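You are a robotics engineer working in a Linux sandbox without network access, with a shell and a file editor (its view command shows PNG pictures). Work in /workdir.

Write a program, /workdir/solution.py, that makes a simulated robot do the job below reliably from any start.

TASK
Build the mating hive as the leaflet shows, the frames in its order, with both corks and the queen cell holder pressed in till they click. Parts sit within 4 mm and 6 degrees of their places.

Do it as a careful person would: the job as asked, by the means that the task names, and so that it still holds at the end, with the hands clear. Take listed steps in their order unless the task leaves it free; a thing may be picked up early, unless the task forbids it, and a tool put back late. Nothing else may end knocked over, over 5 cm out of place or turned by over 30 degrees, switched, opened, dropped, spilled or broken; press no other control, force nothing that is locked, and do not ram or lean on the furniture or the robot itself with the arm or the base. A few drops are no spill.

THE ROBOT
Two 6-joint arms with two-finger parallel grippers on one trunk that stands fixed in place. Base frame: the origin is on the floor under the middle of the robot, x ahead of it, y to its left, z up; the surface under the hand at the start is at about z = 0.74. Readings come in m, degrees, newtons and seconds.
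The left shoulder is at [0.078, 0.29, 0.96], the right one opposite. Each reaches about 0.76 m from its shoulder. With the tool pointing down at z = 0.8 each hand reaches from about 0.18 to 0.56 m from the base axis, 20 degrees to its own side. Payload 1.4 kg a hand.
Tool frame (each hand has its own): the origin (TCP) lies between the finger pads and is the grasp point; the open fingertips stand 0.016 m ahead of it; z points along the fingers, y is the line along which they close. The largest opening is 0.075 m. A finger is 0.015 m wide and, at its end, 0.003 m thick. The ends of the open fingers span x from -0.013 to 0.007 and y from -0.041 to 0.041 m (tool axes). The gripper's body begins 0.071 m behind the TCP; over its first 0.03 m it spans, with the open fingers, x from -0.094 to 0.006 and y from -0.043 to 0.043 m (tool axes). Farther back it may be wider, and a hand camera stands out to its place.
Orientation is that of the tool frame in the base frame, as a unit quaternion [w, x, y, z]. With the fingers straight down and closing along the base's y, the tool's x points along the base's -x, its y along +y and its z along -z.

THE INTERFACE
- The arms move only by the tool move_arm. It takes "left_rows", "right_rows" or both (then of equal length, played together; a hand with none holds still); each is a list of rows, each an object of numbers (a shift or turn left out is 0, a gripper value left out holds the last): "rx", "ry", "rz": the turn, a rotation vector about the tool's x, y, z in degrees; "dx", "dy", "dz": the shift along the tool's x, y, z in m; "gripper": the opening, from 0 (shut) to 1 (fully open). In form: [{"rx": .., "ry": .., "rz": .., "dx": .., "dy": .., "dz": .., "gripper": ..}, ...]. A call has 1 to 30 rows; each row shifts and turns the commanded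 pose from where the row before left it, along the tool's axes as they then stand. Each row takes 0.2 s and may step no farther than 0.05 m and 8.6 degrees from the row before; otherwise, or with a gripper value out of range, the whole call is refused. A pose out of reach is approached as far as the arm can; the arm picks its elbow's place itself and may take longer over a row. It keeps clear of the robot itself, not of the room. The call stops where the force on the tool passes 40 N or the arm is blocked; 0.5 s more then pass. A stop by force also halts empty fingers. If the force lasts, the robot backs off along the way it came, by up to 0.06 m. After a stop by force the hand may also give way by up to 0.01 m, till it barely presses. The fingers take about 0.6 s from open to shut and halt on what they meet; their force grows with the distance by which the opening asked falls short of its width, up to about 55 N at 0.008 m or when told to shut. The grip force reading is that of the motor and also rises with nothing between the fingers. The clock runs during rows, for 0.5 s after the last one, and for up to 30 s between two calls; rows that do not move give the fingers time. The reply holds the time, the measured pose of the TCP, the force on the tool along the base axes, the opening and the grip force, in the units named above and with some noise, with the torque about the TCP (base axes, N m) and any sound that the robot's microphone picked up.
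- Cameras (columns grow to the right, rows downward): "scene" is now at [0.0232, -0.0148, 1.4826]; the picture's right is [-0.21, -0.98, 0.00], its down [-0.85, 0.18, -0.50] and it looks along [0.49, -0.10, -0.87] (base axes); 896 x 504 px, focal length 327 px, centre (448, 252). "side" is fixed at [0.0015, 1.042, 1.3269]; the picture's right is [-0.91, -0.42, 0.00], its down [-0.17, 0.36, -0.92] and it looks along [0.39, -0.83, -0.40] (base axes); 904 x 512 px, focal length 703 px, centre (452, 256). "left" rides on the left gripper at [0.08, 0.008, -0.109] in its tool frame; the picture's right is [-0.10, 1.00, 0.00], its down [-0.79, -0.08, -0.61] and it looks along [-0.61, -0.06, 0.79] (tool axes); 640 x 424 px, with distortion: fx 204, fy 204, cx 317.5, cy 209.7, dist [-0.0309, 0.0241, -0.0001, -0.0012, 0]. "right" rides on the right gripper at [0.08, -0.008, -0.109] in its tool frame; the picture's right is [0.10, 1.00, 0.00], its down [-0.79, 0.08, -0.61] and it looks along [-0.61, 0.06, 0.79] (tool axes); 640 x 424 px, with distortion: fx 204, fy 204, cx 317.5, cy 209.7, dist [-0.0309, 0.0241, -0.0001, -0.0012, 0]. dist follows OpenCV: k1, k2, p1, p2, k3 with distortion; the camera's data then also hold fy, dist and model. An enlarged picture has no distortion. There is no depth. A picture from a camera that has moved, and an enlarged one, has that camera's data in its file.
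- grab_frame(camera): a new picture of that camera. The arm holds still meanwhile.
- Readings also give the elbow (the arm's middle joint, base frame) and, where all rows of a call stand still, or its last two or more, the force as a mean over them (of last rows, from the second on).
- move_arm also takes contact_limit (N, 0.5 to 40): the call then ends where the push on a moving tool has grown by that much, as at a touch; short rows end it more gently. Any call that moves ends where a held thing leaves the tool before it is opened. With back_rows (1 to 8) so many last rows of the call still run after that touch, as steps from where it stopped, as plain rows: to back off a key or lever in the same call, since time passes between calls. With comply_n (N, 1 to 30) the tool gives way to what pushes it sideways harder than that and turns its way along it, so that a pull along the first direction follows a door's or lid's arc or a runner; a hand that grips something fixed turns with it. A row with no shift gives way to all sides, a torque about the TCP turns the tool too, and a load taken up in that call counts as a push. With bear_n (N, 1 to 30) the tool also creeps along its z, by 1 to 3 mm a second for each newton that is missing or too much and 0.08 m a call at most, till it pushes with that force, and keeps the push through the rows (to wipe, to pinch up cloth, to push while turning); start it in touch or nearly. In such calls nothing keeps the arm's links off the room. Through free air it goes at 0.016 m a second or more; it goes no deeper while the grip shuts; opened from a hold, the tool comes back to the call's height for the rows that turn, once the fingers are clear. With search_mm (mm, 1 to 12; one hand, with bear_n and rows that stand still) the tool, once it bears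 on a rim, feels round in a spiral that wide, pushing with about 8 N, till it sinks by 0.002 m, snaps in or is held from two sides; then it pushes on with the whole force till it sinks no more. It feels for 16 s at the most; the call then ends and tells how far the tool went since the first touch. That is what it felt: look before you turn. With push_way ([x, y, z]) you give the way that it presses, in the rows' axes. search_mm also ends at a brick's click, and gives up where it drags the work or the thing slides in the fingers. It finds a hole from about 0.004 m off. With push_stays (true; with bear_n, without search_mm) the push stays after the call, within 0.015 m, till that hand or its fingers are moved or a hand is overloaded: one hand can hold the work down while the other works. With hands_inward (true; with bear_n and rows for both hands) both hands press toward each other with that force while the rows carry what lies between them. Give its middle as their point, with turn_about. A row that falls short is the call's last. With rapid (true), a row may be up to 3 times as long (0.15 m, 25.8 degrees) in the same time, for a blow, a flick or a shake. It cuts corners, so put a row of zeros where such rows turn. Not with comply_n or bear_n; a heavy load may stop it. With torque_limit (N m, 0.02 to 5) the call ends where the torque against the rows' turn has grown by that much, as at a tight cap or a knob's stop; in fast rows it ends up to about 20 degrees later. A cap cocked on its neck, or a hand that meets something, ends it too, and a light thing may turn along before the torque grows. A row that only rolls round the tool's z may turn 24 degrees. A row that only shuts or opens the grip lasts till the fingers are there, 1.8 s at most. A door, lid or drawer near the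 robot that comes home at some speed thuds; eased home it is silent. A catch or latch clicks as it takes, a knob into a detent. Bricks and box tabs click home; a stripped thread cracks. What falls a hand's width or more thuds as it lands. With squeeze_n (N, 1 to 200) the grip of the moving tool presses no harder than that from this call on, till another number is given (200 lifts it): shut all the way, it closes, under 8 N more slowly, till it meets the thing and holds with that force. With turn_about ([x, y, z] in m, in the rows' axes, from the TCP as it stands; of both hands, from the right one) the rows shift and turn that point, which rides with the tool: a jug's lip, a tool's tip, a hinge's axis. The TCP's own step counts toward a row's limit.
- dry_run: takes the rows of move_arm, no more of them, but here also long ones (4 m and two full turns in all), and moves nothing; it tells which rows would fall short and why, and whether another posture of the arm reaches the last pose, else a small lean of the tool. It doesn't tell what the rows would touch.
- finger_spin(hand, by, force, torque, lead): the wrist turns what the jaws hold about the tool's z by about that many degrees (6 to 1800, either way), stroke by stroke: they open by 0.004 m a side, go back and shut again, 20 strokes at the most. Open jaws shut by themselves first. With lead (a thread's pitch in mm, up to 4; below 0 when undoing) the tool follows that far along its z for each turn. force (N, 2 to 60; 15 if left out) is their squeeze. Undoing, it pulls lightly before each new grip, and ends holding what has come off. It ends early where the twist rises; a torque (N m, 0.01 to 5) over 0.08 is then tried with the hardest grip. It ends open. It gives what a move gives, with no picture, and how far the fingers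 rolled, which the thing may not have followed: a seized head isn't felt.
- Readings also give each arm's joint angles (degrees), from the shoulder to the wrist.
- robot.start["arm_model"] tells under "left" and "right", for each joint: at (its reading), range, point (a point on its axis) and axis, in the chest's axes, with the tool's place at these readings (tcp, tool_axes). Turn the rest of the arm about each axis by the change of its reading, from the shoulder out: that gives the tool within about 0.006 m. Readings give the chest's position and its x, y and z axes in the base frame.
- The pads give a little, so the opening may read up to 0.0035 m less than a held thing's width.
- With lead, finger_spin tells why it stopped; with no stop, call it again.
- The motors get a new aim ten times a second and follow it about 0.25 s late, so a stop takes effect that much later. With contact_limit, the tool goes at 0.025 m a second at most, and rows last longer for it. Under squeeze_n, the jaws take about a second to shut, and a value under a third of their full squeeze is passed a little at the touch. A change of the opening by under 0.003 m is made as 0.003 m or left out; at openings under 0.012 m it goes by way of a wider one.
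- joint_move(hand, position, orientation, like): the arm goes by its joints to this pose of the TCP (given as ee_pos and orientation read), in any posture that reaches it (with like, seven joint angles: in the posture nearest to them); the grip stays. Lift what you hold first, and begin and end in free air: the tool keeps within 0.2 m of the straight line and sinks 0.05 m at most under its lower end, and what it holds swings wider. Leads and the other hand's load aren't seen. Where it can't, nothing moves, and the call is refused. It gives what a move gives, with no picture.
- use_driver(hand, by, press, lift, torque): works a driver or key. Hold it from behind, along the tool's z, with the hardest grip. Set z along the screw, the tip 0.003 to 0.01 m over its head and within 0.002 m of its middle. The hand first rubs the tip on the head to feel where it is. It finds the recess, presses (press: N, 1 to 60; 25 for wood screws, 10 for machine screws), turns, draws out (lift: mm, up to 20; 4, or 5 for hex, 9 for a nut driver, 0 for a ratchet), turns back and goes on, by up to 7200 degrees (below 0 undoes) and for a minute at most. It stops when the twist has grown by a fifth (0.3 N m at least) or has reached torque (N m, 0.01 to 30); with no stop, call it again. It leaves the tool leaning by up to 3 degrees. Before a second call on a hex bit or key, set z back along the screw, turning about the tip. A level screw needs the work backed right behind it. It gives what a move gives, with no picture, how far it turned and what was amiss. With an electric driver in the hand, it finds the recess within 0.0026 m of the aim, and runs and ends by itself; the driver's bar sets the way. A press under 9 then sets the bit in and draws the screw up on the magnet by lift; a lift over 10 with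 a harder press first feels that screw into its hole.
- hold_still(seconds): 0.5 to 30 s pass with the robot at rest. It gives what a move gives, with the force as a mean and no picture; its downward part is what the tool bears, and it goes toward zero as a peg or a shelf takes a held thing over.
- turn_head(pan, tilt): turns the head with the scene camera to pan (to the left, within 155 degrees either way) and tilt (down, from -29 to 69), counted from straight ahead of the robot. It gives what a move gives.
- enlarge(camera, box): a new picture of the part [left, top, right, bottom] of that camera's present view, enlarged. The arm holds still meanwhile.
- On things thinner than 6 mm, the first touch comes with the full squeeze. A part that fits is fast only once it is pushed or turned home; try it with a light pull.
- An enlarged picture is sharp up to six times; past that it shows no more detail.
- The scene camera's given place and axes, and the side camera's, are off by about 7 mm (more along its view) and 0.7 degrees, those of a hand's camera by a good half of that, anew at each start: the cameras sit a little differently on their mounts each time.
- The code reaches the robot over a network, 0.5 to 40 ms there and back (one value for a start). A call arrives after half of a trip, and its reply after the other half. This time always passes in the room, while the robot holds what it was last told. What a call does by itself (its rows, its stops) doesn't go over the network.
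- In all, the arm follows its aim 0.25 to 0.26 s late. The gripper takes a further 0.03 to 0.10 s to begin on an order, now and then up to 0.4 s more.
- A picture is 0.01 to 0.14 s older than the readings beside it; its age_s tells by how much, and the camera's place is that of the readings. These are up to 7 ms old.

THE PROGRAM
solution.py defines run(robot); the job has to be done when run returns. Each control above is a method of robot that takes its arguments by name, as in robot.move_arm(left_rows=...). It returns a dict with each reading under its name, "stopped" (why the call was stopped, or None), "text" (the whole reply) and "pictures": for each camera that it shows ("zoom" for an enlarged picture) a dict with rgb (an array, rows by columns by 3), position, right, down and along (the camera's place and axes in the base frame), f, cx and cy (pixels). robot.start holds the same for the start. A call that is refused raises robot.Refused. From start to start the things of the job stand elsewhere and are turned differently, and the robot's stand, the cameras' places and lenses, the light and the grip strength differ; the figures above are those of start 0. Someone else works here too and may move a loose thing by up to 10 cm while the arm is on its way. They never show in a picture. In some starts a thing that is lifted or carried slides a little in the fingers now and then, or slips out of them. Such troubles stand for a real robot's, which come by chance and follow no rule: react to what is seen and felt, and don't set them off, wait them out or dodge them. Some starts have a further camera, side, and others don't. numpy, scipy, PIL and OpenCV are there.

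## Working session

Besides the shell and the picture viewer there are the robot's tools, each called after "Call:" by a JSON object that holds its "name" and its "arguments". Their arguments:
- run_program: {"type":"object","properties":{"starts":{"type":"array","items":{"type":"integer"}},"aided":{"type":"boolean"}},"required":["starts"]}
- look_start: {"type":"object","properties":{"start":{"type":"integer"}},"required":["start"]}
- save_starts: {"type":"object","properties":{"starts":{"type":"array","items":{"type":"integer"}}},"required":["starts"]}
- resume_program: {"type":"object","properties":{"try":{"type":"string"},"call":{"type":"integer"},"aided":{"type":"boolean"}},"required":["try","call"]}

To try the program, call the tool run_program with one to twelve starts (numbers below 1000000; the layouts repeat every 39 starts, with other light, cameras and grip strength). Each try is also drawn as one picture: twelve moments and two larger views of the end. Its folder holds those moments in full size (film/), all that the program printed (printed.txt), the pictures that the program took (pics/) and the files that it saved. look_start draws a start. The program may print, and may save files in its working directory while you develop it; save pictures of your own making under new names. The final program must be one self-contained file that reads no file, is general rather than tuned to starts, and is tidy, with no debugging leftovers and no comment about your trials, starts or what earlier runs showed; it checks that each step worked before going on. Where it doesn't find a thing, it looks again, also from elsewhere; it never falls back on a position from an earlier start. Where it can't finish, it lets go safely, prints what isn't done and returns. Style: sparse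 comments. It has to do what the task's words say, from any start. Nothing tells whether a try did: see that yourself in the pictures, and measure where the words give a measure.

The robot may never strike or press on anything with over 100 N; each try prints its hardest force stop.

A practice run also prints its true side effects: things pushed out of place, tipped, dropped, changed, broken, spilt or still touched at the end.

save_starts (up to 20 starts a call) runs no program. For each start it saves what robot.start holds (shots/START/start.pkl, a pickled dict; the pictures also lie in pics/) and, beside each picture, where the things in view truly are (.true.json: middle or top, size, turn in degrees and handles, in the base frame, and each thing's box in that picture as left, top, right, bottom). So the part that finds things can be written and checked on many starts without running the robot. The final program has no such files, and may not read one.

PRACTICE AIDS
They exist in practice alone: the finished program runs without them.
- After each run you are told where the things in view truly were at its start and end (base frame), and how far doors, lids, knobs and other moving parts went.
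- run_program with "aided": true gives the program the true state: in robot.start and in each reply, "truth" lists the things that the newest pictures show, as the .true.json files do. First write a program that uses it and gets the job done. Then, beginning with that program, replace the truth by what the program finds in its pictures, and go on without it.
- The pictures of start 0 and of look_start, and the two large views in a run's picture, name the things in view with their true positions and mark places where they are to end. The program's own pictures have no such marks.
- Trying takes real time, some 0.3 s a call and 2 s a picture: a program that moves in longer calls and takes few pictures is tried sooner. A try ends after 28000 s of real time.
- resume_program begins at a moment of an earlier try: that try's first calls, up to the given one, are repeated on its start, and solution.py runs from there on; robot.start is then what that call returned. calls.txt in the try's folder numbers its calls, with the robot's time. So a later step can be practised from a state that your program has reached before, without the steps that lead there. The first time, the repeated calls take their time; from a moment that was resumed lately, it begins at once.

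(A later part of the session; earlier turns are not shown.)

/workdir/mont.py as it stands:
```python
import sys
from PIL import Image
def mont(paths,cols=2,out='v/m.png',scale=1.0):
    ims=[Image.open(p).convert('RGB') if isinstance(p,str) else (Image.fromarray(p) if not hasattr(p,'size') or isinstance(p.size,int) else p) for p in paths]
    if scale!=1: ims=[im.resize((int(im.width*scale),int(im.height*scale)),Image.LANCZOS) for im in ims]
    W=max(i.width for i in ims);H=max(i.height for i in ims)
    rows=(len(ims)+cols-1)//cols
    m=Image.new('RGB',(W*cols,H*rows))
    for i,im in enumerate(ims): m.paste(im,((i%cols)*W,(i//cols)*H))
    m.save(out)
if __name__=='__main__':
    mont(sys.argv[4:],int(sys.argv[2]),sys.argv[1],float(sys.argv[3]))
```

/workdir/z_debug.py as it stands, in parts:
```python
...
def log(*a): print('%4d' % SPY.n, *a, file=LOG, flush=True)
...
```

Call:
{"name": "run_program", "arguments": {"starts": [0,1,8], "aided": true}}

```text
start 0: the program ran to its end; ended at 313 s after 161 calls; force stops 0; side effects: none; picture: runs/012_start0/film.png
truly, at the start (base frame, m): side wall middle [0.623, 0.151, 0.794], turned -88.0 degrees; side wall middle [0.671, 0.153, 0.794], turned -88.0 degrees; entrance wall middle [0.571, 0.088, 0.794], turned -88.0 degrees; entrance slide middle [0.391, -0.379, 0.744], turned -140.0 degrees; vent wall middle [0.567, 0.212, 0.794], turned -88.0 degrees; vent slide middle [0.316, -0.211, 0.744], turned -149.0 degrees; frame feeder middle [0.402, 0.154, 0.792], turned -92.0 degrees; honey frame middle [0.406, 0.262, 0.792], turned -92.0 degrees; dark comb frame middle [0.399, 0.082, 0.792], turned -92.0 degrees; dark comb frame middle [0.408, 0.334, 0.792], turned -92.0 degrees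; dark comb frame middle [0.403, 0.19, 0.792], turned -92.0 degrees; honey frame middle [0.4, 0.118, 0.792], turned -92.0 degrees; wax sheet frame middle [0.407, 0.298, 0.792], turned -92.0 degrees; dummy board middle [0.404, 0.226, 0.792], turned -92.0 degrees; crown board middle [0.387, -0.598, 0.753], turned 98.0 degrees; hive roof middle [0.572, -0.547, 0.776], turned -90.0 degrees
truly, at the end (base frame, m): side wall middle [0.597, -0.139, 0.81], turned -90.0 degrees; side wall middle [0.483, -0.139, 0.81], turned -90.0 degrees; entrance wall middle [0.57, 0.089, 0.794], turned -89.0 degrees; entrance slide middle [0.391, -0.379, 0.744], turned -140.0 degrees; vent wall middle [0.566, 0.219, 0.794], turned -89.0 degrees; vent slide middle [0.316, -0.211, 0.744], turned -149.0 degrees; frame feeder middle [0.402, 0.154, 0.792], turned -92.0 degrees; honey frame middle [0.406, 0.262, 0.792], turned -92.0 degrees; dark comb frame middle [0.399, 0.082, 0.792], turned -92.0 degrees; dark comb frame middle [0.408, 0.334, 0.792], turned -92.0 degrees; dark comb frame middle [0.403, 0.19, 0.792], turned -92.0 degrees; honey frame middle [0.4, 0.118, 0.792], turned -92.0 degrees; wax sheet frame middle [0.407, 0.298, 0.792], turned -92.0 degrees; dummy board middle [0.404, 0.226, 0.792], turned -92.0 degrees; crown board middle [0.387, -0.598, 0.753], turned 98.0 degrees; hive roof middle [0.572, -0.547, 0.776], turned -90.0 degrees
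vent wall the vent wall is not where it was
vent wall out of reach of the left arm
vent wall no way to handle the vent wall
vent wall no way to handle the vent wall
FAILED Snag('gave up')

start 1: the program ran to its end; ended at 917 s after 405 calls; force stops 0; side effects: hive honey is still touched; picture: runs/012_start1/film.png
truly, at the start (base frame, m): side wall middle [0.465, 0.095, 0.794], turned -89.0 degrees; side wall middle [0.513, 0.096, 0.794], turned -89.0 degrees; entrance wall middle [0.413, 0.032, 0.794], turned -89.0 degrees; entrance slide middle [0.215, -0.097, 0.744], turned -80.0 degrees; vent wall middle [0.411, 0.156, 0.794], turned -89.0 degrees; vent slide middle [0.33, -0.117, 0.751], turned 43.0 degrees; frame feeder middle [0.286, 0.299, 0.78], turned -80.0 degrees; honey frame middle [0.29, 0.176, 0.792], turned -90.0 degrees; dark comb frame middle [0.29, -0.004, 0.792], turned -90.0 degrees; dark comb frame middle [0.29, 0.248, 0.792], turned -90.0 degrees; dark comb frame middle [0.29, 0.104, 0.792], turned -90.0 degrees; honey frame middle [0.29, 0.032, 0.792], turned -90.0 degrees; wax sheet frame middle [0.29, 0.212, 0.792], turned -90.0 degrees; dummy board middle [0.29, 0.14, 0.792], turned -90.0 degrees; crown board middle [0.252, -0.548, 0.753], turned -81.0 degrees; hive roof middle [0.534, -0.577, 0.776], turned -30.0 degrees
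truly, at the end (base frame, m): side wall middle [0.383, -0.191, 0.81], turned -90.0 degrees; side wall middle [0.497, -0.189, 0.81], turned -90.0 degrees; entrance wall middle [0.44, -0.319, 0.81], turned 0.0 degrees; entrance slide middle [0.215, -0.097, 0.744], turned -80.0 degrees; vent wall middle [0.439, -0.062, 0.81], turned -180.0 degrees; vent slide middle [0.44, -0.049, 0.795], turned -180.0 degrees; frame feeder middle [0.439, -0.092, 0.816], turned 91.0 degrees; honey frame middle [0.29, 0.176, 0.792], turned -90.0 degrees; dark comb frame middle [0.29, -0.004, 0.792], turned -90.0 degrees; dark comb frame middle [0.29, 0.248, 0.792], turned -90.0 degrees; dark comb frame middle [0.29, 0.104, 0.792], turned -90.0 degrees; honey frame middle [0.289, 0.031, 0.875], turned -90.0 degrees; wax sheet frame middle [0.29, 0.212, 0.792], turned -90.0 degrees; dummy board middle [0.29, 0.14, 0.792], turned -90.0 degrees; crown board middle [0.252, -0.548, 0.753], turned -81.0 degrees; hive roof middle [0.534, -0.577, 0.776], turned -30.0 degrees
vent wall the vent wall is not where it was
vent wall the vent wall is not where it was
entrance slide the entrance slide is not where it was
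entrance slide the entrance slide is not where it was
entrance slide the entrance slide is not where it was
entrance slide the entrance slide is not where it was
honey frame no way to handle the honey frame
honey frame no way to handle the honey frame
honey frame no way to handle the honey frame
honey frame no way to handle the honey frame
FAILED Snag('gave up')

start 8: the program ran to its end; ended at 2389 s after 1113 calls; force stops 0; side effects: none; picture: runs/012_start8/film.png
truly, at the start (base frame, m): side wall middle [0.501, 0.172, 0.794], turned -82.0 degrees; side wall middle [0.548, 0.179, 0.794], turned -82.0 degrees; entrance wall middle [0.457, 0.102, 0.794], turned -82.0 degrees; entrance slide middle [0.212, -0.118, 0.744], turned -175.0 degrees; vent wall middle [0.439, 0.225, 0.794], turned -82.0 degrees; vent slide middle [0.567, -0.167, 0.744], turned 68.0 degrees; frame feeder middle [0.243, -0.007, 0.78], turned -89.0 degrees; honey frame middle [0.251, 0.245, 0.792], turned -89.0 degrees; dark comb frame middle [0.253, 0.065, 0.792], turned -89.0 degrees; dark comb frame middle [0.25, 0.317, 0.792], turned -89.0 degrees; dark comb frame middle [0.252, 0.173, 0.792], turned -89.0 degrees; honey frame middle [0.253, 0.101, 0.792], turned -89.0 degrees; wax sheet frame middle [0.25, 0.281, 0.792], turned -89.0 degrees; dummy board middle [0.251, 0.209, 0.792], turned -89.0 degrees; crown board middle [0.286, -0.506, 0.753], turned -76.0 degrees; hive roof middle [0.506, -0.492, 0.776], turned -78.0 degrees
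truly, at the end (base frame, m): side wall middle [0.513, -0.144, 0.81], turned -91.0 degrees; side wall middle [0.399, -0.143, 0.81], turned -91.0 degrees; entrance wall middle [0.454, -0.273, 0.81], turned -1.0 degrees; entrance slide middle [0.212, -0.118, 0.744], turned -175.0 degrees; vent wall middle [0.458, -0.015, 0.81], turned 179.0 degrees; vent slide middle [0.567, -0.167, 0.744], turned 68.0 degrees; frame feeder middle [0.458, -0.045, 0.816], turned -91.0 degrees; honey frame middle [0.457, -0.186, 0.816], turned 89.0 degrees; dark comb frame middle [0.458, -0.101, 0.816], turned -91.0 degrees; dark comb frame middle [0.457, -0.158, 0.816], turned 89.0 degrees; dark comb frame middle [0.458, -0.129, 0.816], turned -91.0 degrees; honey frame middle [0.459, -0.073, 0.816], turned -91.0 degrees; wax sheet frame middle [0.457, -0.214, 0.816], turned -91.0 degrees; dummy board middle [0.268, 0.002, 0.78], turned 104.0 degrees; crown board middle [0.455, -0.145, 0.87], turned -91.0 degrees; hive roof middle [0.506, -0.492, 0.776], turned -78.0 degrees
side wall the side wall is not where it was
entrance wall the entrance wall does not go in
vent slide the vent slide is not where it was
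vent slide the vent slide is not where it was
vent slide the vent slide is not where it was
vent slide the vent slide is not where it was
entrance slide no way to handle the entrance slide
entrance slide no way to handle the entrance slide
entrance slide no way to handle the entrance slide
entrance slide no way to handle the entrance slide
```

```bash
cd /workdir; cat > lg.sh <<'E'
#!/bin/bash
# lg.sh run [from to] : summary, or details between call numbers
if [ -z "$2" ]; then grep -E 'STEP|RECOVER|REVIEW|INSERTED|STOPPED|TEXT|SKIPPED|END|NOTE' runs/$1/log.txt | sed -E 's/np.float64//g; s/([0-9]\.[0-9]{4})[0-9]+/\1/g; s/array//g' | cut -c1-${W:-170}
else awk -v a=$2 -v b=$3 '$1>=a && $1<=b' runs/$1/log.txt | sed -E 's/ +/ /g; s/\[ /[/g; s/ \]/]/g; s/-0\. /0 /g; s/-0\.\]/0]/g; s/\. / /g; s/ [0-9.]+s$//' | cut -c1-${W:-170}; fi
E
chmod +x lg.sh; ./lg.sh 012_start8; ./lg.sh 012_start1;  ./lg.sh 012_start0
```

```text
  33 STEP 0 side wall real 84s clock 77
 105 INSERTED ((0.0040), (1.4832))
 105 STEP 1 side wall real 325s clock 238
 112 RECOVER <run_path>.Snag: the side wall is not where it was ['step', 'try_step', 'bring', 'pick', 'close_on']
 123 REVIEW missing [] [('roof', ([ 508.6, -487.1,  776.4])), ('hive', ([ 441.4, -154.3,  803.5])), ('side wall', ([ 499.8, -143. ,  812.8])), ('tray', ([ 275.6, -150.3, 
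 160 INSERTED ((0.0043), (0.2192))
 160 STEP 2 vent wall real 464s clock 341
 259 INSERTED ((0.0027), (0.6205))
 259 STEP 3 entrance wall real 870s clock 563
 331 RECOVER <run_path>.Snag: the entrance wall does not go in ['step', 'try_step', 'bring', 'insert']
 373 INSERTED ((0.0071), (1.7148))
 373 STEP 4 vent slide real 1346s clock 836
 376 RECOVER <run_path>.Snag: the vent slide is not where it was ['step', 'try_step', 'bring', 'pick', 'close_on']
 387 REVIEW missing [] []
 391 RECOVER <run_path>.Snag: the vent slide is not where it was ['step', 'try_step', 'bring', 'pick', 'close_on']
 402 REVIEW missing [] []
 406 RECOVER <run_path>.Snag: the vent slide is not where it was ['step', 'try_step', 'bring', 'pick', 'close_on']
 417 REVIEW missing [] []
 421 RECOVER <run_path>.Snag: the vent slide is not where it was ['step', 'try_step', 'bring', 'pick', 'close_on']
 432 REVIEW missing [] []
 432 SKIPPED vent slide
 432 STEP 5 entrance slide real 1449s clock 951
 432 RECOVER <run_path>.Snag: no way to handle the entrance slide ['step', 'try_step', 'bring']
 439 REVIEW missing [] []
 439 RECOVER <run_path>.Snag: no way to handle the entrance slide ['step', 'try_step', 'bring']
 446 REVIEW missing [] []
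 446 RECOVER <run_path>.Snag: no way to handle the entrance slide ['step', 'try_step', 'bring']
 453 REVIEW missing [] []
 453 RECOVER <run_path>.Snag: no way to handle the entrance slide ['step', 'try_step', 'bring']
 460 REVIEW missing [] []
 460 SKIPPED entrance slide
 460 STEP 6 feeder real 1476s clock 959
 522 INSERTED ((0.0029), (0.2751))
 522 STEP 7 honey frame real 1645s clock 1081
 583 INSERTED ((0.0057), (0.9758))
 583 STEP 8 dark frame real 1849s clock 1199
 642 INSERTED ((0.0058), (1.4234))
 642 STEP 9 dark frame real 2103s clock 1318
 703 INSERTED ((0.0073), (2.0131))
 703 STEP 10 dark frame real 2350s clock 1444
 789 INSERTED ((0.0075), (1.1706))
 789 STEP 11 honey frame real 2608s clock 1642
 880 INSERTED ((0.0064), (1.3291))
 880 STEP 12 wax frame real 2925s clock 1857
 964 INSERTED ((0.0075), (1.7091))
 964 STEP 13 dummy real 3279s clock 2050
1032 STEP 14 crown board real 3500s clock 2187
1113 INSERTED ((0.0147), (0.2853))
1113 END real 4010s
  33 STEP 0 side wall real 87s clock 81
  75 INSERTED ((0.0020), (0.3179))
  75 STEP 1 side wall real 205s clock 166
 112 INSERTED ((0.0021), (1.1715))
 112 STEP 2 vent wall real 310s clock 248
 120 RECOVER <run_path>.Snag: the vent wall is not where it was ['step', 'try_step', 'bring', 'pick', 'close_on']
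 132 REVIEW missing [] [('vent slide', ([ 328.2, -106. ,  753.1])), ('holder', ([ 564.6, -121.9,  749.5])), ('cork', ([ 150.7, -589.9,  750.8]))]
 137 RECOVER <run_path>.Snag: the vent wall is not where it was ['step', 'try_step', 'bring', 'pick', 'close_on']
 149 REVIEW missing [] [('holder', ([ 567.4, -125.3,  749.6])), ('cork', ([ 144.6, -593.5,  751.5]))]
 187 INSERTED ((0.0070), (1.4045))
 187 STEP 3 entrance wall real 556s clock 427
 237 INSERTED ((0.0012), (0.8816))
 237 STEP 4 vent slide real 713s clock 526
 281 INSERTED ((0.0008), (1.2758))
 281 STEP 5 entrance slide real 883s clock 629
 285 RECOVER <run_path>.Snag: the entrance slide is not where it was ['step', 'try_step', 'bring', 'pick', 'close_on']
 296 REVIEW missing [] [('feeder', ([284.3, 309.3, 778.9])), ('holder', ([ 567.5, -126.1,  749.9])), ('cork', ([ 140.2, -590.1,  750.4]))]
 300 RECOVER <run_path>.Snag: the entrance slide is not where it was ['step', 'try_step', 'bring', 'pick', 'close_on']
 311 REVIEW missing [] [('holder', ([ 567.5, -126. ,  750. ])), ('cork', ([ 150.7, -589.5,  751.2]))]
 315 RECOVER <run_path>.Snag: the entrance slide is not where it was ['step', 'try_step', 'bring', 'pick', 'close_on']
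 326 REVIEW missing [] [('holder', ([ 567.1, -125.8,  749.9])), ('cork', ([ 150.8, -590. ,  750.6]))]
 330 RECOVER <run_path>.Snag: the entrance slide is not where it was ['step', 'try_step', 'bring', 'pick', 'close_on']
 341 REVIEW missing [] [('holder', ([ 567. , -125.8,  750.1])), ('cork', ([ 139.4, -589.2,  751.5]))]
 341 SKIPPED entrance slide
 341 STEP 6 feeder real 1062s clock 766
 393 INSERTED ((0.0014), (1.2013))
 393 STEP 7 honey frame real 1255s clock 897
 405 RECOVER <run_path>.Snag: no way to handle the honey frame ['step', 'try_step', 'bring']
 405 RECOVER <run_path>.Snag: no way to handle the honey frame ['step', 'try_step', 'bring']
 405 RECOVER <run_path>.Snag: no way to handle the honey frame ['step', 'try_step', 'bring']
 405 RECOVER <run_path>.Snag: no way to handle the honey frame ['step', 'try_step', 'bring']
  33 STEP 0 side wall real 84s clock 78
  87 INSERTED ((0.0012), (0.2274))
  87 STEP 1 side wall real 234s clock 192
 115 INSERTED ((0.0015), (0.1315))
 115 STEP 2 vent wall real 304s clock 251
 121 RECOVER <run_path>.Snag: the vent wall is not where it was ['step', 'try_step', 'bring', 'pick', 'close_on']
 125 TEXT left hand out of reach, approached as far as the arm can: row 11 (row 11: joint 4 at its end (1 is at the shoulder); short by 0.024 m and 2.0 degrees)
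 132 REVIEW missing [] [('stand', ([615. , 160.7, 755.4])), ('entrance wall', ([567.4,  97.6, 794.4])), ('vent wall', ([561.9, 223.5, 793.9]))]
 136 RECOVER <run_path>.Snag: out of reach of the left arm ['step', 'try_step', 'bring', 'pick', 'close_on', 'glide', 'line']
 147 REVIEW missing [] []
 147 RECOVER <run_path>.Snag: no way to handle the vent wall ['step', 'try_step', 'bring']
 154 REVIEW missing [] []
 154 RECOVER <run_path>.Snag: no way to handle the vent wall ['step', 'try_step', 'bring']
 161 REVIEW missing [] []
```

```bash
cd /workdir; ./lg.sh 012_start8 70 105; echo; ./lg.sh 012_start8 540 583
```

```text
 70 look l f285 arm[0.8 1.3 -1.2 0.2 0.1 0.2] m0.83 | hive 0.71/140 [-0.1 -0.1 0 0 0 0] | held 0.90/265 [0 0 -0.1 0 0 0.]
 73 look l f286 arm[0.1 0.7 -0.1 0.1 0 0.1] m0.83 | hive 0.74/142 [0.3 -0.7 0 0 0 -0.2] | held 0.91/265 [0.1 0 -0.1 0 0 0.]
 73 above 99.8 [-1.5 -0.9 99.6 -0.3 0.1 0.3]
 74 glide l err [-0.4 0.6 3.3 0.1 0.3 0.3] F [-1.1 0.9 0.7]
 74 above 78.3 [-0.7 -0.6 78.2 -0.3 0.1 0.3]
 75 glide l err [-0.1 0.7 3.5 0.2 0.3 0.4] F [-6.3 3.8 -0.1]
 75 above 57.1 [-1 -0.4 56.7 -0.3 0.2 0.4]
 76 glide l err [-0.7 0.1 2.1 0.2 0.5 0.5] F [-3.6 3.2 0.4]
 76 above 34.6 [-0.3 -1.3 34.2 -0.5 0.2 0.5]
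 77 glide l err [-0.7 0.3 2.7 0.2 0.6 0.4] F [-0.4 -0.3 1.]
 77 above 12.7 [-0.6 -1.3 12.2 -0.6 0.2 0.4]
 78 glide l err [-0.4 -0.5 5.7 -0.3 0.4 0.2] F [-5.8 4.3 2.3]
 78 above 3.5 [0.9 -1 2.8 -0.4 -0.3 0.2]
 79 look l f286 arm[-0.6 0.4 -0.1 0.1 0 0] m0.82 | hive 0.87/57 [-0.6 -1 0 0 0 0.8] | held 0.00/0 [0 0 0 0 0 0.]
 79 above 3.0 [0.2 -1 2.6 -0.5 -0.2 -0.6]
 80 above 4.6 [2.6 0.3 2.2 0.1 -1.2 -0.5]
 81 glide l err [0.3 -1 4.9 -1.2 -0.1 -0.5] F [-5.4 5.1 0.]
 81 above 4.9 [2.7 0.3 2.5 0.1 -1.2 -0.5]
 82 look l f285 arm[0.1 0.7 -0.7 0.1 0 0.1] m0.81 | hive 0.85/55 [0.7 -0.2 0 0 0 -0.1] | held 0.00/0 [0 0 0 0 0 0.]
 82 above 4.0 [1.6 -0.2 1.8 0.1 -1.1 -0.3]
 83 above 3.5 [1.5 0 2 0 -0.7 -0.2]
 84 glide l err [0 -0.5 4.4 -0.7 0 -0.2] F [1.4 2.3 2.3]
 84 above 3.2 [1.6 0 1.7 0 -0.7 -0.2]
 85 look l f286 arm[0.1 0.1 0.2 -0.1 0 0] m0.82 | hive 0.91/54 [-0.1 -0.2 0 0 0 -0.3] | held 0.00/0 [0 0 0 0 0 0.]
 85 above 3.6 [1.2 0.2 2 0.1 -0.8 0.1]
 86 above 3.5 [1.9 0.9 2.1 0.1 -0.7 -0.2]
 87 glide l err [0.8 -0.9 4.7 -0.7 -0.1 -0.2] F [1.9 -0.3 2.3]
 87 above 3.4 [1.9 0.9 2 0.1 -0.7 -0.2]
 88 look l f286 arm[0.1 0.1 -0.2 0 0 0.] m0.82 | hive 0.88/54 [0.6 -0.5 0 0 0 -0.2] | held 0.00/0 [0 0 0 0 0 0]
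 88 above 3.1 [1 0.4 1.8 0.1 -0.7 0.]
 89 above 3.4 [1.4 0.8 2.1 0.1 -0.7 0.]
 90 glide l err [0.4 -0.5 4.9 -0.8 -0.2 0] F [1.3 0.9 2.4]
 90 above 4.0 [1.8 0.6 2.3 0.2 -0.8 0]
 91 look l f286 arm[-0.1 0.2 -0.3 0 0 0.] m0.82 | hive 0.89/54 [0.1 -0.2 0 0 0 -0.1] | held 0.00/0 [0 0 0 0 0 0.]
 91 above 3.6 [1.2 0.6 2 0.2 -0.8 0.1]
 92 above 3.1 [1.1 0.8 1.9 0.2 -0.6 0.]
 93 glide l err [0.4 -0.2 4.5 -0.6 -0.2 0.] F [-0.3 1.4 1.3]
 93 above 2.9 [1.1 0.7 1.7 0.2 -0.6 0.]
 94 look l f286 arm[-0.1 0 0.1 0 0 0] m0.82 | hive 0.89/54 [0.1 -0.1 0 0 0 -0.1] | held 0.00/0 [0 0 0 0 0 0]
 94 above 3.0 [0.8 0.5 1.9 0.2 -0.6 0.1]
 95 above 3.2 [1.3 1 1.9 0.2 -0.7 0]
 96 glide l err [0.7 -0.3 4.5 -0.7 -0.2 0] F [2 0.8 2.5]
 97 look l f286 arm[-0.1 0.1 0.3 0 0 0.] m0.82 | hive 0.89/54 [0.1 -0.1 0 0 0 -0.1] | held 0.00/0 [0 0 0 0 0 0.]
 97 above 3.5 [1 0.8 2.1 0.2 -0.7 0.1]
 98 above 3.5 [1.4 1.1 1.9 0.3 -0.8 0.1]
 99 glide l err [0.7 -0.3 4.5 -0.9 -0.2 0.] F [1.3 0.3 1.7]
 99 above 3.6 [1.5 1 1.9 0.2 -0.8 0.]
 100 look l f286 arm[-0.1 0.1 -0.2 0 0 0] m0.83 | hive 0.87/54 [0.2 -0.2 0 0 0 -0.1] | held 0.00/0 [0 0 0 0 0 0]
 100 above 3.4 [1.2 0.8 1.8 0.2 -0.8 0.1]
 102 glide l err [0.1 0.2 0.6 -0.3 -0.3 0.1] F [4.9 -2.8 0.2]
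 103 grip l [12 24.] ->24.0
 104 glide l err [-1 -0.6 -0.7 -0.4 0 0.] F [5 -2.8 -1.1]
 105 look l f362 arm[-2.2 -1.8 -0.9 0.1 0.1 -0.3] m0.81 | side wall 0.00/0 [0 0 0 0 0 0.]
 105 INSERTED (np.float64(0.004097730829093155), np.float64(1.483229257765519))
 105 STEP 1 side wall real 325s clock 238
 105 PLAN side wall left place 2.5 [-0.4 0 83.4] y z [0.7 0 -0.7] S [387.3 -139.3 763.7]

 540 glide r err [0.1 0.9 0.5 0 0.3 -0.1] F [-0.3 1.3 -0.8]
 541 look r f461 arm[0.2 -0.2 0.3 0 0 0.] m0.65 | hive 0.40/81 [0.1 0.2 0 0 0 0] | held 0.87/240 [0.2 0 0.3 0.2 0.7 -0.1]
 543 look r f471 arm[0 -0.3 0.4 0 0 0.] m0.63 | hive 0.26/70 [-0.1 -0.2 0 0 0 0.4] | held 0.79/226 [-0.1 0 -0.2 0 -0.4 0.]
 543 above 8.0 [0.2 -0.9 7.8 -0.3 -0.1 -0.3]
 544 glide r err [-1 0.8 5.9 0.4 -0.3 -0.2] F [2.2 0.9 10.2]
 544 above 3.2 [0.6 -1.4 2.9 -0.4 0.2 -0.2]
 545 look r f479 arm[0.2 -0.5 1.3 0 0 0] m0.61 | hive 0.25/70 [-0.1 0.1 0 0 0 0.1] | held 0.78/220 [0.3 0 0.3 -0.2 0.7 -0.1]
 545 above 5.7 [-1.1 -0.5 4.6 -0.3 1 -0.5]
 546 above 5.1 [-1 -0.1 4.6 -0.2 0.5 -0.4]
 547 glide r err [-0.2 0.2 7 0.3 -0.6 -0.3] F [1.8 1.5 12.7]
 547 above 4.7 [-0.8 -0.7 4 -0.4 0.6 -0.3]
 548 look r f474 arm[0 -0.2 0.7 0 -0.1 0] m0.63 | hive 0.23/69 [0.2 -0.1 0 0 0 0.1] | held 0.79/220 [0 0 0 0 0.4 -0.1]
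 548 above 6.0 [-1.4 -0.6 4.8 -0.3 1.1 -0.4]
 549 above 5.7 [-0.7 -0.5 5.2 -0.1 0.4 -0.3]
 550 glide r err [0 0.5 7.6 0.3 -0.4 -0.3] F [2.6 1.4 14.]
 550 above 5.1 [-0.6 -0.9 4.6 -0.3 0.4 -0.3]
 551 look r f476 arm[0.2 0 0.1 0 -0.2 0.] m0.62 | hive 0.23/70 [0.3 0.1 0 0 0 0] | held 0.79/221 [-0.1 0 0.1 -0.1 0.6 0]
 551 above 6.2 [-1.7 -0.5 4.9 -0.1 1.2 -0.3]
 552 above 6.2 [-1.2 -0.4 5.6 -0.2 0.5 -0.4]
 553 glide r err [0.1 0.3 7.7 0.4 -0.7 -0.3] F [2.1 1 13.8]
 553 above 5.5 [-1.2 -0.8 4.8 -0.4 0.7 -0.3]
 554 look r f474 arm[0 0.2 0.1 0.1 0 0.] m0.63 | hive 0.21/70 [-0.1 0.1 0 0 0 0] | held 0.81/219 [-0.1 0 -0.1 0 0.4 0.]
 554 above 6.0 [-1.7 -1.1 4.8 -0.5 1.1 -0.3]
 555 above 6.0 [-1.5 -1.2 5.3 -0.4 0.6 -0.1]
 556 glide r err [0.3 0.8 7.7 0.4 -0.6 -0.1] F [3 1.5 13.6]
 556 above 5.4 [-1.2 -1.5 4.7 -0.4 0.6 -0.1]
 557 look r f474 arm[0.1 -0.3 0.2 0 -0.1 -0.1] m0.64 | hive 0.22/69 [0.3 0 0 0 0 0.1] | held 0.81/219 [-0.1 0 0 0 0.2 0.]
 557 above 5.9 [-1.5 -1.1 4.9 -0.4 1 -0.2]
 558 above 6.0 [-1.3 -0.6 5.4 0.1 0.6 -0.1]
 559 glide r err [0.5 0.6 7.7 0.2 -0.7 -0.1] F [-4.6 -2.4 9.4]
 559 above 5.5 [-1.5 -0.9 4.7 -0.2 0.7 -0.1]
 560 look r f474 arm[-0.3 -0.1 0.2 0 0 0.] m0.63 | hive 0.22/70 [0 -0.1 0 0 0 0.] | held 0.80/219 [-0.1 0 0 0.1 0.1 0]
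 560 above 5.8 [-1.4 -0.9 4.9 -0.2 0.8 -0.1]
 561 above 5.7 [-1 -1.3 5.2 -0.3 0.5 -0.1]
 562 glide r err [0.1 1 7.6 0.3 -0.6 -0.1] F [1.4 0.6 14.9]
 562 above 5.3 [-0.9 -1.4 4.7 -0.3 0.6 -0.1]
 563 look r f476 arm[0.2 -0.2 0.2 0.1 0 0] m0.64 | hive 0.23/70 [-0.1 0.2 0 0 0 0] | held 0.80/217 [-0.1 0 0.1 0 0.3 0]
 563 above 6.0 [-1.7 -1.2 5 -0.4 0.9 -0.1]
 564 above 6.4 [-1.7 -0.1 5.7 0 0.6 -0.1]
 565 glide r err [0.5 0.4 7.9 0.1 -0.7 -0.1] F [-1.1 -0.7 13.3]
 565 above 5.7 [-1.6 -0.7 5 -0.2 0.7 -0.1]
 566 look r f476 arm[0 0.2 0.1 0 -0.1 0.1] m0.63 | hive 0.25/71 [0.1 0 0 0 0 0] | held 0.80/218 [0 0 0 0 0 0]
 566 above 6.0 [-1.6 -0.9 5.1 -0.2 0.8 -0.1]
 567 above 6.5 [-1.7 -1.2 5.5 -0.3 0.8 0]
 568 glide r err [0.3 0.8 7.9 0.4 -1 0] F [2.8 1.4 14.1]
 568 above 6.0 [-1.7 -1.5 5 -0.4 0.9 0]
 569 look r f476 arm[-0.1 -0.3 0.1 0 0.1 0] m0.63 | hive 0.25/71 [-0.2 0 0 0 0 0.] | held 0.81/218 [0 0 0 0 0.1 0.]
 569 above 6.1 [-1.8 -1.2 5 -0.4 0.9 0]
 570 above 6.3 [-1.9 -0.7 5.5 -0.2 0.7 -0.1]
 571 glide r err [0.6 0.8 7.7 0.2 -0.8 -0.1] F [2.2 0.8 15.8]
 571 above 5.6 [-1.8 -1.2 4.7 -0.3 0.8 -0.1]
 572 look r f476 arm[0 0 0.3 0 0 0] m0.64 | hive 0.25/72 [0.1 0.2 0 0 0 0] | held 0.81/218 [0 0 0 0 0 0.]
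 572 above 6.0 [-1.8 -1.1 5.1 -0.3 0.9 0]
 573 above 6.5 [-1.5 -1.1 5.7 -0.2 0.8 0]
 574 glide r err [0.1 1.2 8.1 0.2 -0.9 0.1] F [1.5 1.2 15.7]
 574 above 6.1 [-1.4 -1.5 5.1 -0.2 0.9 0.1]
 575 look r f474 arm[0.3 -0.4 0 0 0 -0.1] m0.63 | hive 0.24/72 [0 0.2 0 0 0 0.] | held 0.81/217 [0 0 0 0.1 -0.1 0.]
 575 above 6.0 [-1.7 -1.1 5.1 -0.3 0.8 0]
 576 above 6.7 [-2 -1 5.8 -0.3 0.8 -0.1]
 577 glide r err [0.6 0.7 8 0.4 -0.9 -0.1] F [1.5 1 14.6]
 577 above 6.1 [-1.9 -1.4 5 -0.4 0.9 -0.1]
 578 look r f474 arm[-0.1 -0.1 0.2 0 0 0.1] m0.64 | hive 0.24/70 [-0.1 0 0 0 0 -0.1] | held 0.81/217 [0 0 0 0.1 -0.2 0.]
 578 above 6.1 [-1.6 -1.4 5.2 -0.5 0.8 0.]
 580 glide r err [-0.2 0.6 1.1 0 -0.3 0.] F [4.2 1.7 5.9]
 581 grip r [17 24.] ->24.2
 582 glide r err [-0.4 1.7 -2.4 0.2 -0.2 0.3] F [4.1 2.7 0.5]
 583 look r f517 arm[-0.4 0.4 -2.4 -0.2 0.2 -0.1] m0.65 | honey frame 0.83/233 [0 -2.7 0.1 -1.1 0.4 -0.2]
 583 INSERTED (np.float64(0.005782130553928769), np.float64(0.9758813885029368))
 583 STEP 8 dark frame real 1849s clock 1199
 583 PLAN dark frame right place 1.4 [1 0 81.4] y z [-0.3 0 -1.] S [452 -97.9 774.5]
```

```bash
cd /workdir; python3 mont.py v/m.png 3 0.66 runs/012_start8/o0{079,105,112,160,259,373,541,583,376}.jpg; ls runs/012_start8/o0[23]* | tr '\n' ' ' | sed 's/runs.012_start8.o//g; s/.jpg//g'
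```

```text
0200 0202 0204 0206 0208 0210 0212 0215 0217 0220 0222 0224 0227 0233 0236 0239 0242 0245 0248 0251 0254 0259 0265 0267 0269 0271 0274 0276 0278 0283 0290 0292 0294 0296 0299 0301 0303 0305 0307 0309 0311 0313 0316 0318 0321 0323 0326 0328 0331 0333 0335 0337 0339 0341 0347 0350 0353 0356 0359 0362 0365 0368 0373 0376 0391 
```

View /workdir/v/m.png

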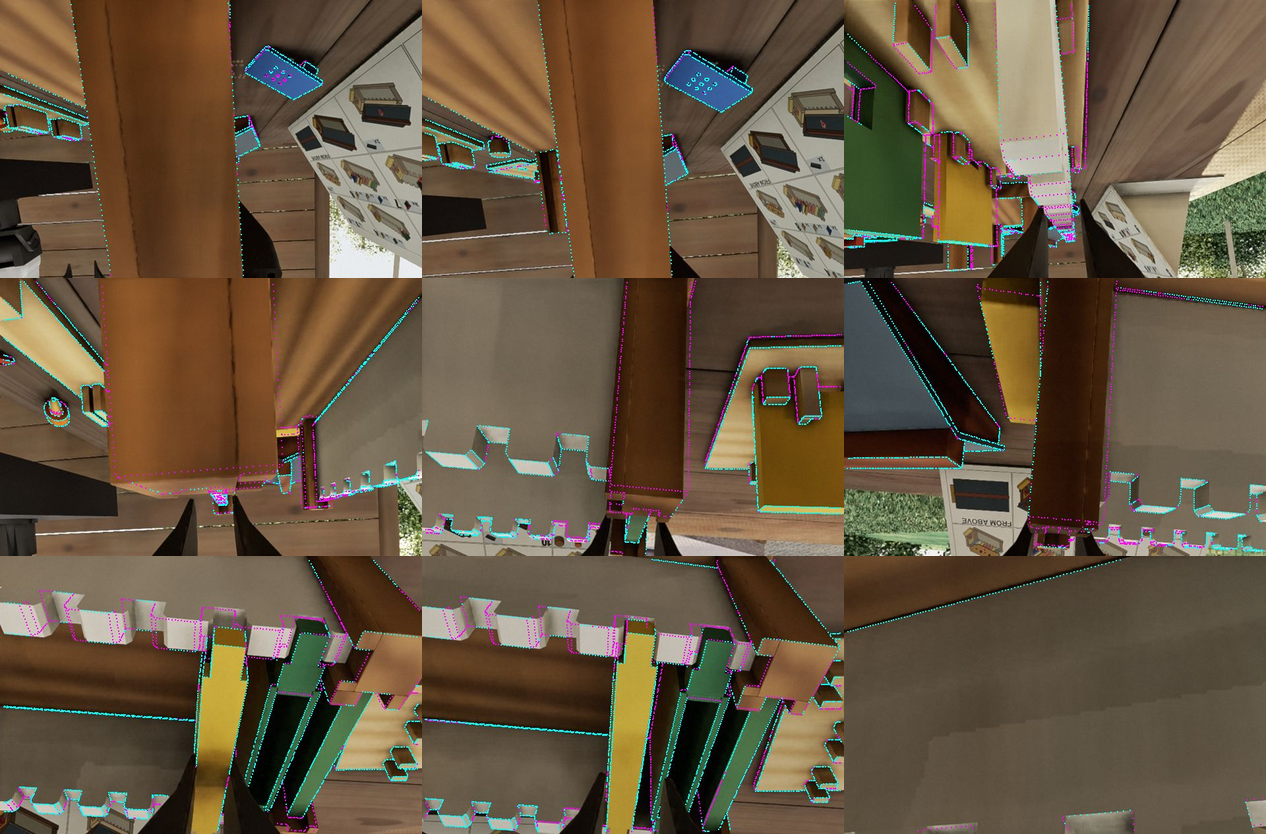

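```bash
cd /workdir; grep PLAN runs/012_start8/log.txt | awk '$1>=964' | cut -c1-120 | head -8; ./lg.sh 012_start8 106 112; ./lg.sh 012_start0 115 121;  ./lg.sh 012_start1 112 120; ./lg.sh 012_start1 281 285; ./lg.sh 012_start1 393 405 | grep -v glide; python3 mont.py v/m.png 3 0.66 runs/012_start0/o01{19,21}.jpg runs/012_start1/o0{118,120,137,285}.jpg runs/012_start8/o0{299,313,1113}.jpg 2>&1 | tail -1
```

```text
 964 PLAN dummy left set down 6.1 [ 0.  0. 70.] y z [ 0.  0. -1.] S [365.6  36.3 740. ] 0.5s
 977 PLAN dummy left set down 6.2 [ 0.8  0.1 71.2] y z [ 0.  0. -1.] S [365.6  36.3 740. ] 0.4s
 987 PLAN dummy right place 1.1 [ 1.   0.  70.1] y z [ 0.3  0.  -1. ] S [ 452.3 -238.8  773.7] 0.0s
1002 PLAN dummy right set down 6.2 [ 0.4  0.2 69.2] y z [ 0.3  0.  -1. ] S [276.2   6.9 740. ] 0.4s
1011 PLAN dummy right place 1.1 [ 1.   0.  70.1] y z [ 0.3  0.  -1. ] S [ 454.7 -238.6  773.6] 0.0s
1023 PLAN dummy right set down 6.5 [ 0.3  0.1 70.5] y z [ 0.3 -0.  -1. ] S [265.5   1.7 740. ] 0.4s
1032 PLAN crown board right place 0.4 [-42.    0.   22.5] x z [ 0.  0. -1.] S [ 457.4 -141.4  852.8] 0.0s
1045 PLAN crown board right place 0.0 [-42.   -0.5  21.5] x z [ 0. -0. -1.] S [ 455.5 -139.3  852.9] 0.0s
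 106 grip l [24.] ->24.0
 107 go l [1 48 67 56 47 -74.] qerr [-0.1 0.1 0.4 -1.1 -0.7 0.2]
 108 look l f362 arm[1.5 0.3 0.2 -0.4 -0.1 0.2] m0.44 | side wall 0.71/270 [-4 6.5 1.3 1.1 0.5 -3.]
 109 glide l err [-0.4 0.4 2.8 0.2 0 -0.1] F [-5.3 0.3 -0.8]
 110 look l f354 arm[0.1 0.3 0.7 0.1 0 0.1] m0.52 | side wall 0.67/339 [0.8 -7.7 -1.2 -1 -0.5 0.5]
 111 glide l err [-1 1.4 -2.1 0.5 0.1 0.1] F [-6.1 0.5 -0.5]
 112 look l f331 arm[0 0.8 0.2 0.1 0 0.1] m0.48 | side wall 0.41/239 [-1.1 4.6 1.5 0.3 1 -0.3]
 112 RECOVER <run_path>.Snag: the side wall is not where it was ['step', 'try_step', 'bring', 'pick', 'close_on']
 115 look l f405 arm[1.6 0.9 -1.5 0.1 0.2 0] m0.75 | side wall 0.81/319 [0.3 0.2 -0.7 0 -0.1 -0.2]
 115 INSERTED (np.float64(0.0015402177057314025), np.float64(0.13154751734623613))
 115 STEP 2 vent wall real 304s clock 251
 115 PLAN vent wall left set down 14.2 [39 0 46.5] y z [0.5 0 -0.9] S [525.9 280 740.]
 116 grip l [24.] ->22.7
 118 go l [-2 70 38 74 59 91.] qerr [-0.2 0.4 -3.2 0.3 -9.2 -0.5]
 119 look l f513 arm[5.5 -1.4 6.5 -0.2 -1.6 -0.3] m0.16 | vent wall 0.83/55 [-0.4 -0.7 0.1 0.1 -0.1 1.1]
 120 glide l err [2.6 -9.1 26.1 -6.8 -1.5 -0.2] F [-0.1 2.3 27.4]
 121 look l f513 arm[0.6 1.5 6.9 -0.5 -0.7 -0.1] m0.39 | vent wall 0.31/130 [0.3 2.4 -0.7 -1.2 -0.2 -0.7]
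 121 RECOVER <run_path>.Snag: the vent wall is not where it was ['step', 'try_step', 'bring', 'pick', 'close_on']
 112 look l f362 arm[-1.6 -1.1 -1.4 0.1 0.1 -0.1] m0.82 | side wall 0.73/231 [-0.5 1.5 -2.8 0.3 1.3 -0.8]
 112 INSERTED (np.float64(0.0021530588801494483), np.float64(1.1715883412306862))
 112 STEP 2 vent wall real 310s clock 248
 112 PLAN vent wall right place 1.5 [-18.8 0 79.2] y z [-0.7 0 -0.7] S [438.5 -54.4 763.8]
 115 go l [-110 0 65 85 90 0.] qerr [0.2 -0.3 2.1 -1.2 -0.4 -0.2]
 116 grip r [24.] ->23.4
 119 go r [45 50 68 28 60 -37.] qerr [0.5 -0.2 -0.4 0.6 0 -0.1]
 120 look r f355 arm[0.9 -3.2 -3.8 -0.8 -0.2 -0.2] m0.69 | vent wall 0.42/200 [0.7 0 -0.1 -0.1 -0.3 0.]
 120 RECOVER <run_path>.Snag: the vent wall is not where it was ['step', 'try_step', 'bring', 'pick', 'close_on']
 281 look l f513 arm[-0.4 0.8 -0.9 0.1 0.1 0.2] m0.68 | vent slide 0.77/336 [-0.5 1.7 -1.2 0.6 0.2 -0.9]
 281 INSERTED (np.float64(0.0008625966700417645), np.float64(1.2758197236694349))
 281 STEP 5 entrance slide real 883s clock 629
 281 PLAN entrance slide left hand over 7.2 [0 0.4 40.2] x z [0 -0.9 -0.5] S [429.1 -70.7 1073.1]
 282 grip l [50.] ->49.8
 284 go l [66 44 85 52 99 77.] qerr [-0.1 -0.1 0 0 -0.3 -0.1]
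 285 look l f516 arm[-0.2 0.1 -0.1 0 0 0] m0.00 | entrance slide 0.00/272 [0 0 0 0 0 0]
 285 RECOVER <run_path>.Snag: the entrance slide is not where it was ['step', 'try_step', 'bring', 'pick', 'close_on']
 393 look r f505 arm[-0.7 -0.1 -0.7 0.2 0.2 -0.1] m0.64 | feeder 0.77/190 [-0.5 0.1 -0.9 0.3 0.9 -0.3]
 393 INSERTED (np.float64(0.0014006092294665362), np.float64(1.20134204534321))
 393 STEP 7 honey frame real 1255s clock 897
 393 PLAN honey frame right place 2.9 [-13 0 81.4] y z [-0.3 0 -1.] S [435.4 -109.9 775.8]
 394 grip r [24.] ->24.4
 395 go r [56 31 88 53 104 53.] qerr [0.1 0 0.3 -0.1 -0.4 -0.5]
 396 look r f458 arm[-0.1 1.2 -3.3 -0.6 -0.4 0.] m0.70 | honey frame 0.85/206 [-2.3 0.2 1.6 0.7 0.8 0.3]
 398 look r f435 arm[0 0.3 0.4 -0.1 -0.1 0.1] m0.70 | honey frame 0.81/210 [1 1.9 -0.5 1.3 -0.5 -0.1]
 400 look r f404 arm[-1.1 1 0.5 -0.1 -0.1 0.2] m0.70 | honey frame 0.72/228 [1.5 -1.1 0.4 -0.8 -0.9 -0.1]
 402 look r f408 arm[0.2 -0.1 0 0.1 0 0] m0.70 | honey frame 0.73/225 [-0.3 -1.2 0 -1.1 0.1 0.]
 403 grip r [17 12 0 0.] ->14.2
 405 look r f406 arm[-0.3 0.1 -1.5 0 0.3 -0.2] m0.69 | held 0.65/327 [-0.2 0.2 0.6 -0.3 -0.4 0.1]
 405 PLAN honey frame NONE [1]
 405 RECOVER <run_path>.Snag: no way to handle the honey frame ['step', 'try_step', 'bring']
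 405 PLAN honey frame NONE [1]
 405 RECOVER <run_path>.Snag: no way to handle the honey frame ['step', 'try_step', 'bring']
 405 PLAN honey frame NONE [1]
 405 RECOVER <run_path>.Snag: no way to handle the honey frame ['step', 'try_step', 'bring']
 405 PLAN honey frame NONE [1]
 405 RECOVER <run_path>.Snag: no way to handle the honey frame ['step', 'try_step', 'bring']
 405 Traceback (most recent call last):
FileNotFoundError: [Errno 2] No such file or directory: 'runs/012_start1/o0118.jpg'
```

```bash
cd /workdir; python3 mont.py v/m.png 3 0.66 runs/012_start0/o01{19,21}.jpg runs/012_start1/o0{120,137,285,405}.jpg runs/012_start8/o0{299,313}.jpg runs/012_start8/o1113.jpg; ./lg.sh 012_start8 292 316 | cut -c1-150
```

```text
 292 look r f514 arm[0.3 -0.1 -0.4 0 -0.2 0] m0.73 | entrance wall 0.68/313 [1 0.8 -1.3 0 -0.2 -0.1]
 293 glide r err [-0.6 0.1 2.1 -0.1 0 0.3] F [-3.6 -4.4 0.2]
 294 look r f514 arm[0.6 -0.9 0.3 0 0 -0.1] m0.73 | entrance wall 0.70/304 [0 0.2 -0.1 0 -0.1 0]
 295 glide r err [0.4 0.7 1.4 -0.1 0 0.2] F [-3.2 -5.6 -0.5]
 296 look r f517 arm[0.3 -0.4 0 0 0 0] m0.74 | entrance wall 0.69/305 [-0.1 0.1 0 0 0 0]
 297 grip r [12 7 0 0.] ->9.1
 298 glide r err [0.7 0.5 -2.4 -0.2 0.3 0.1] F [0.8 0 -2.]
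 299 look r f517 arm[-0.6 -0.2 -1.7 0 0 0] m0.78 | held 0.77/402 [0.2 0.1 0.4 0.3 0 -0.1]
 299 PLAN entrance wall right place 0.0 [1.5 0 79.] y z [0.3 0 -1.] S [440.8 -264.2 763.2]
 300 go r [6 17 86 58 93 3.] qerr [0.2 0.1 0.3 0 0 -0.3]
 301 look r f414 arm[1 3.1 4.2 0.7 -0.7 0.2] m0.68 | hive 0.50/178 [0.2 -1.1 0 0 0 -0.6] | held 0.78/407 [0 0 -0.1 0 0 0.]
 302 glide r err [2.3 -0.5 1.8 0.2 -0.6 -0.4] F [-3.1 0 -2.1]
 303 look r f405 arm[-0.1 -0.6 0.6 0 -0.2 -0.1] m0.70 | hive 0.49/153 [0.2 -0.2 0 0 0 -0.1] | held 0.77/407 [0 0 -0.1 0 0 -0.1]
 304 glide r err [-0.7 -0.5 0.5 0 0.1 -0.2] F [-3.6 0.6 -1.4]
 305 look r f419 arm[0.2 -0.4 0.2 0 -0.1 0] m0.69 | hive 0.45/151 [0 0 0 0 0 -0.1] | held 0.75/402 [-0.1 -0.1 0.1 -0.1 0 0.2]
 307 look r f407 arm[0.2 0.7 0.9 0.1 -0.2 0.1] m0.69 | hive 0.46/151 [0.2 -0.2 0 0 0 0] | held 0.77/407 [0.4 0.1 0.5 0 -3.6 0]
 307 above 106.0 [-1.3 1.2 103.6 0 2.8 0.1]
 308 glide r err [-0.3 0.1 -0.7 -0.1 0.2 0.2] F [2.2 0.4 0.7]
 309 look r f391 arm[-0.2 -0.2 -1 -0.1 0.2 0] m0.70 | hive 0.41/151 [-0.2 -0.1 0 0 0 0] | held 0.77/408 [0 0 0 0.1 0 0]
 311 look r f381 arm[0.3 0.3 1.2 0 -0.2 0.1] m0.72 | hive 0.53/140 [0.3 0 0 0 0 0] | held 0.76/400 [0.4 0 0.8 0 -3.5 0.2]
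 311 above 106.0 [-1.2 0 104 -0.1 2.4 0.3]
 312 glide r err [-0.1 0.7 -0.4 0 0.1 0.1] F [-1 0.2 -1.]
 313 look r f365 arm[0.1 -0.2 -0.7 0 0.1 -0.1] m0.73 | hive 0.57/123 [-0.3 -0.1 0 0 0 0] | held 0.73/397 [0 0 -0.1 0 0 0]
 316 look r f358 arm[0.4 0.8 0.8 0.1 -0.2 0.1] m0.73 | hive 0.50/130 [0.2 -0.1 0 0 0 0] | held 0.78/397 [0.6 0 0.6 0 -3.8 -0.1]
 316 above 105.9 [0.4 1.7 103.7 0.3 2.6 -0.2]
```

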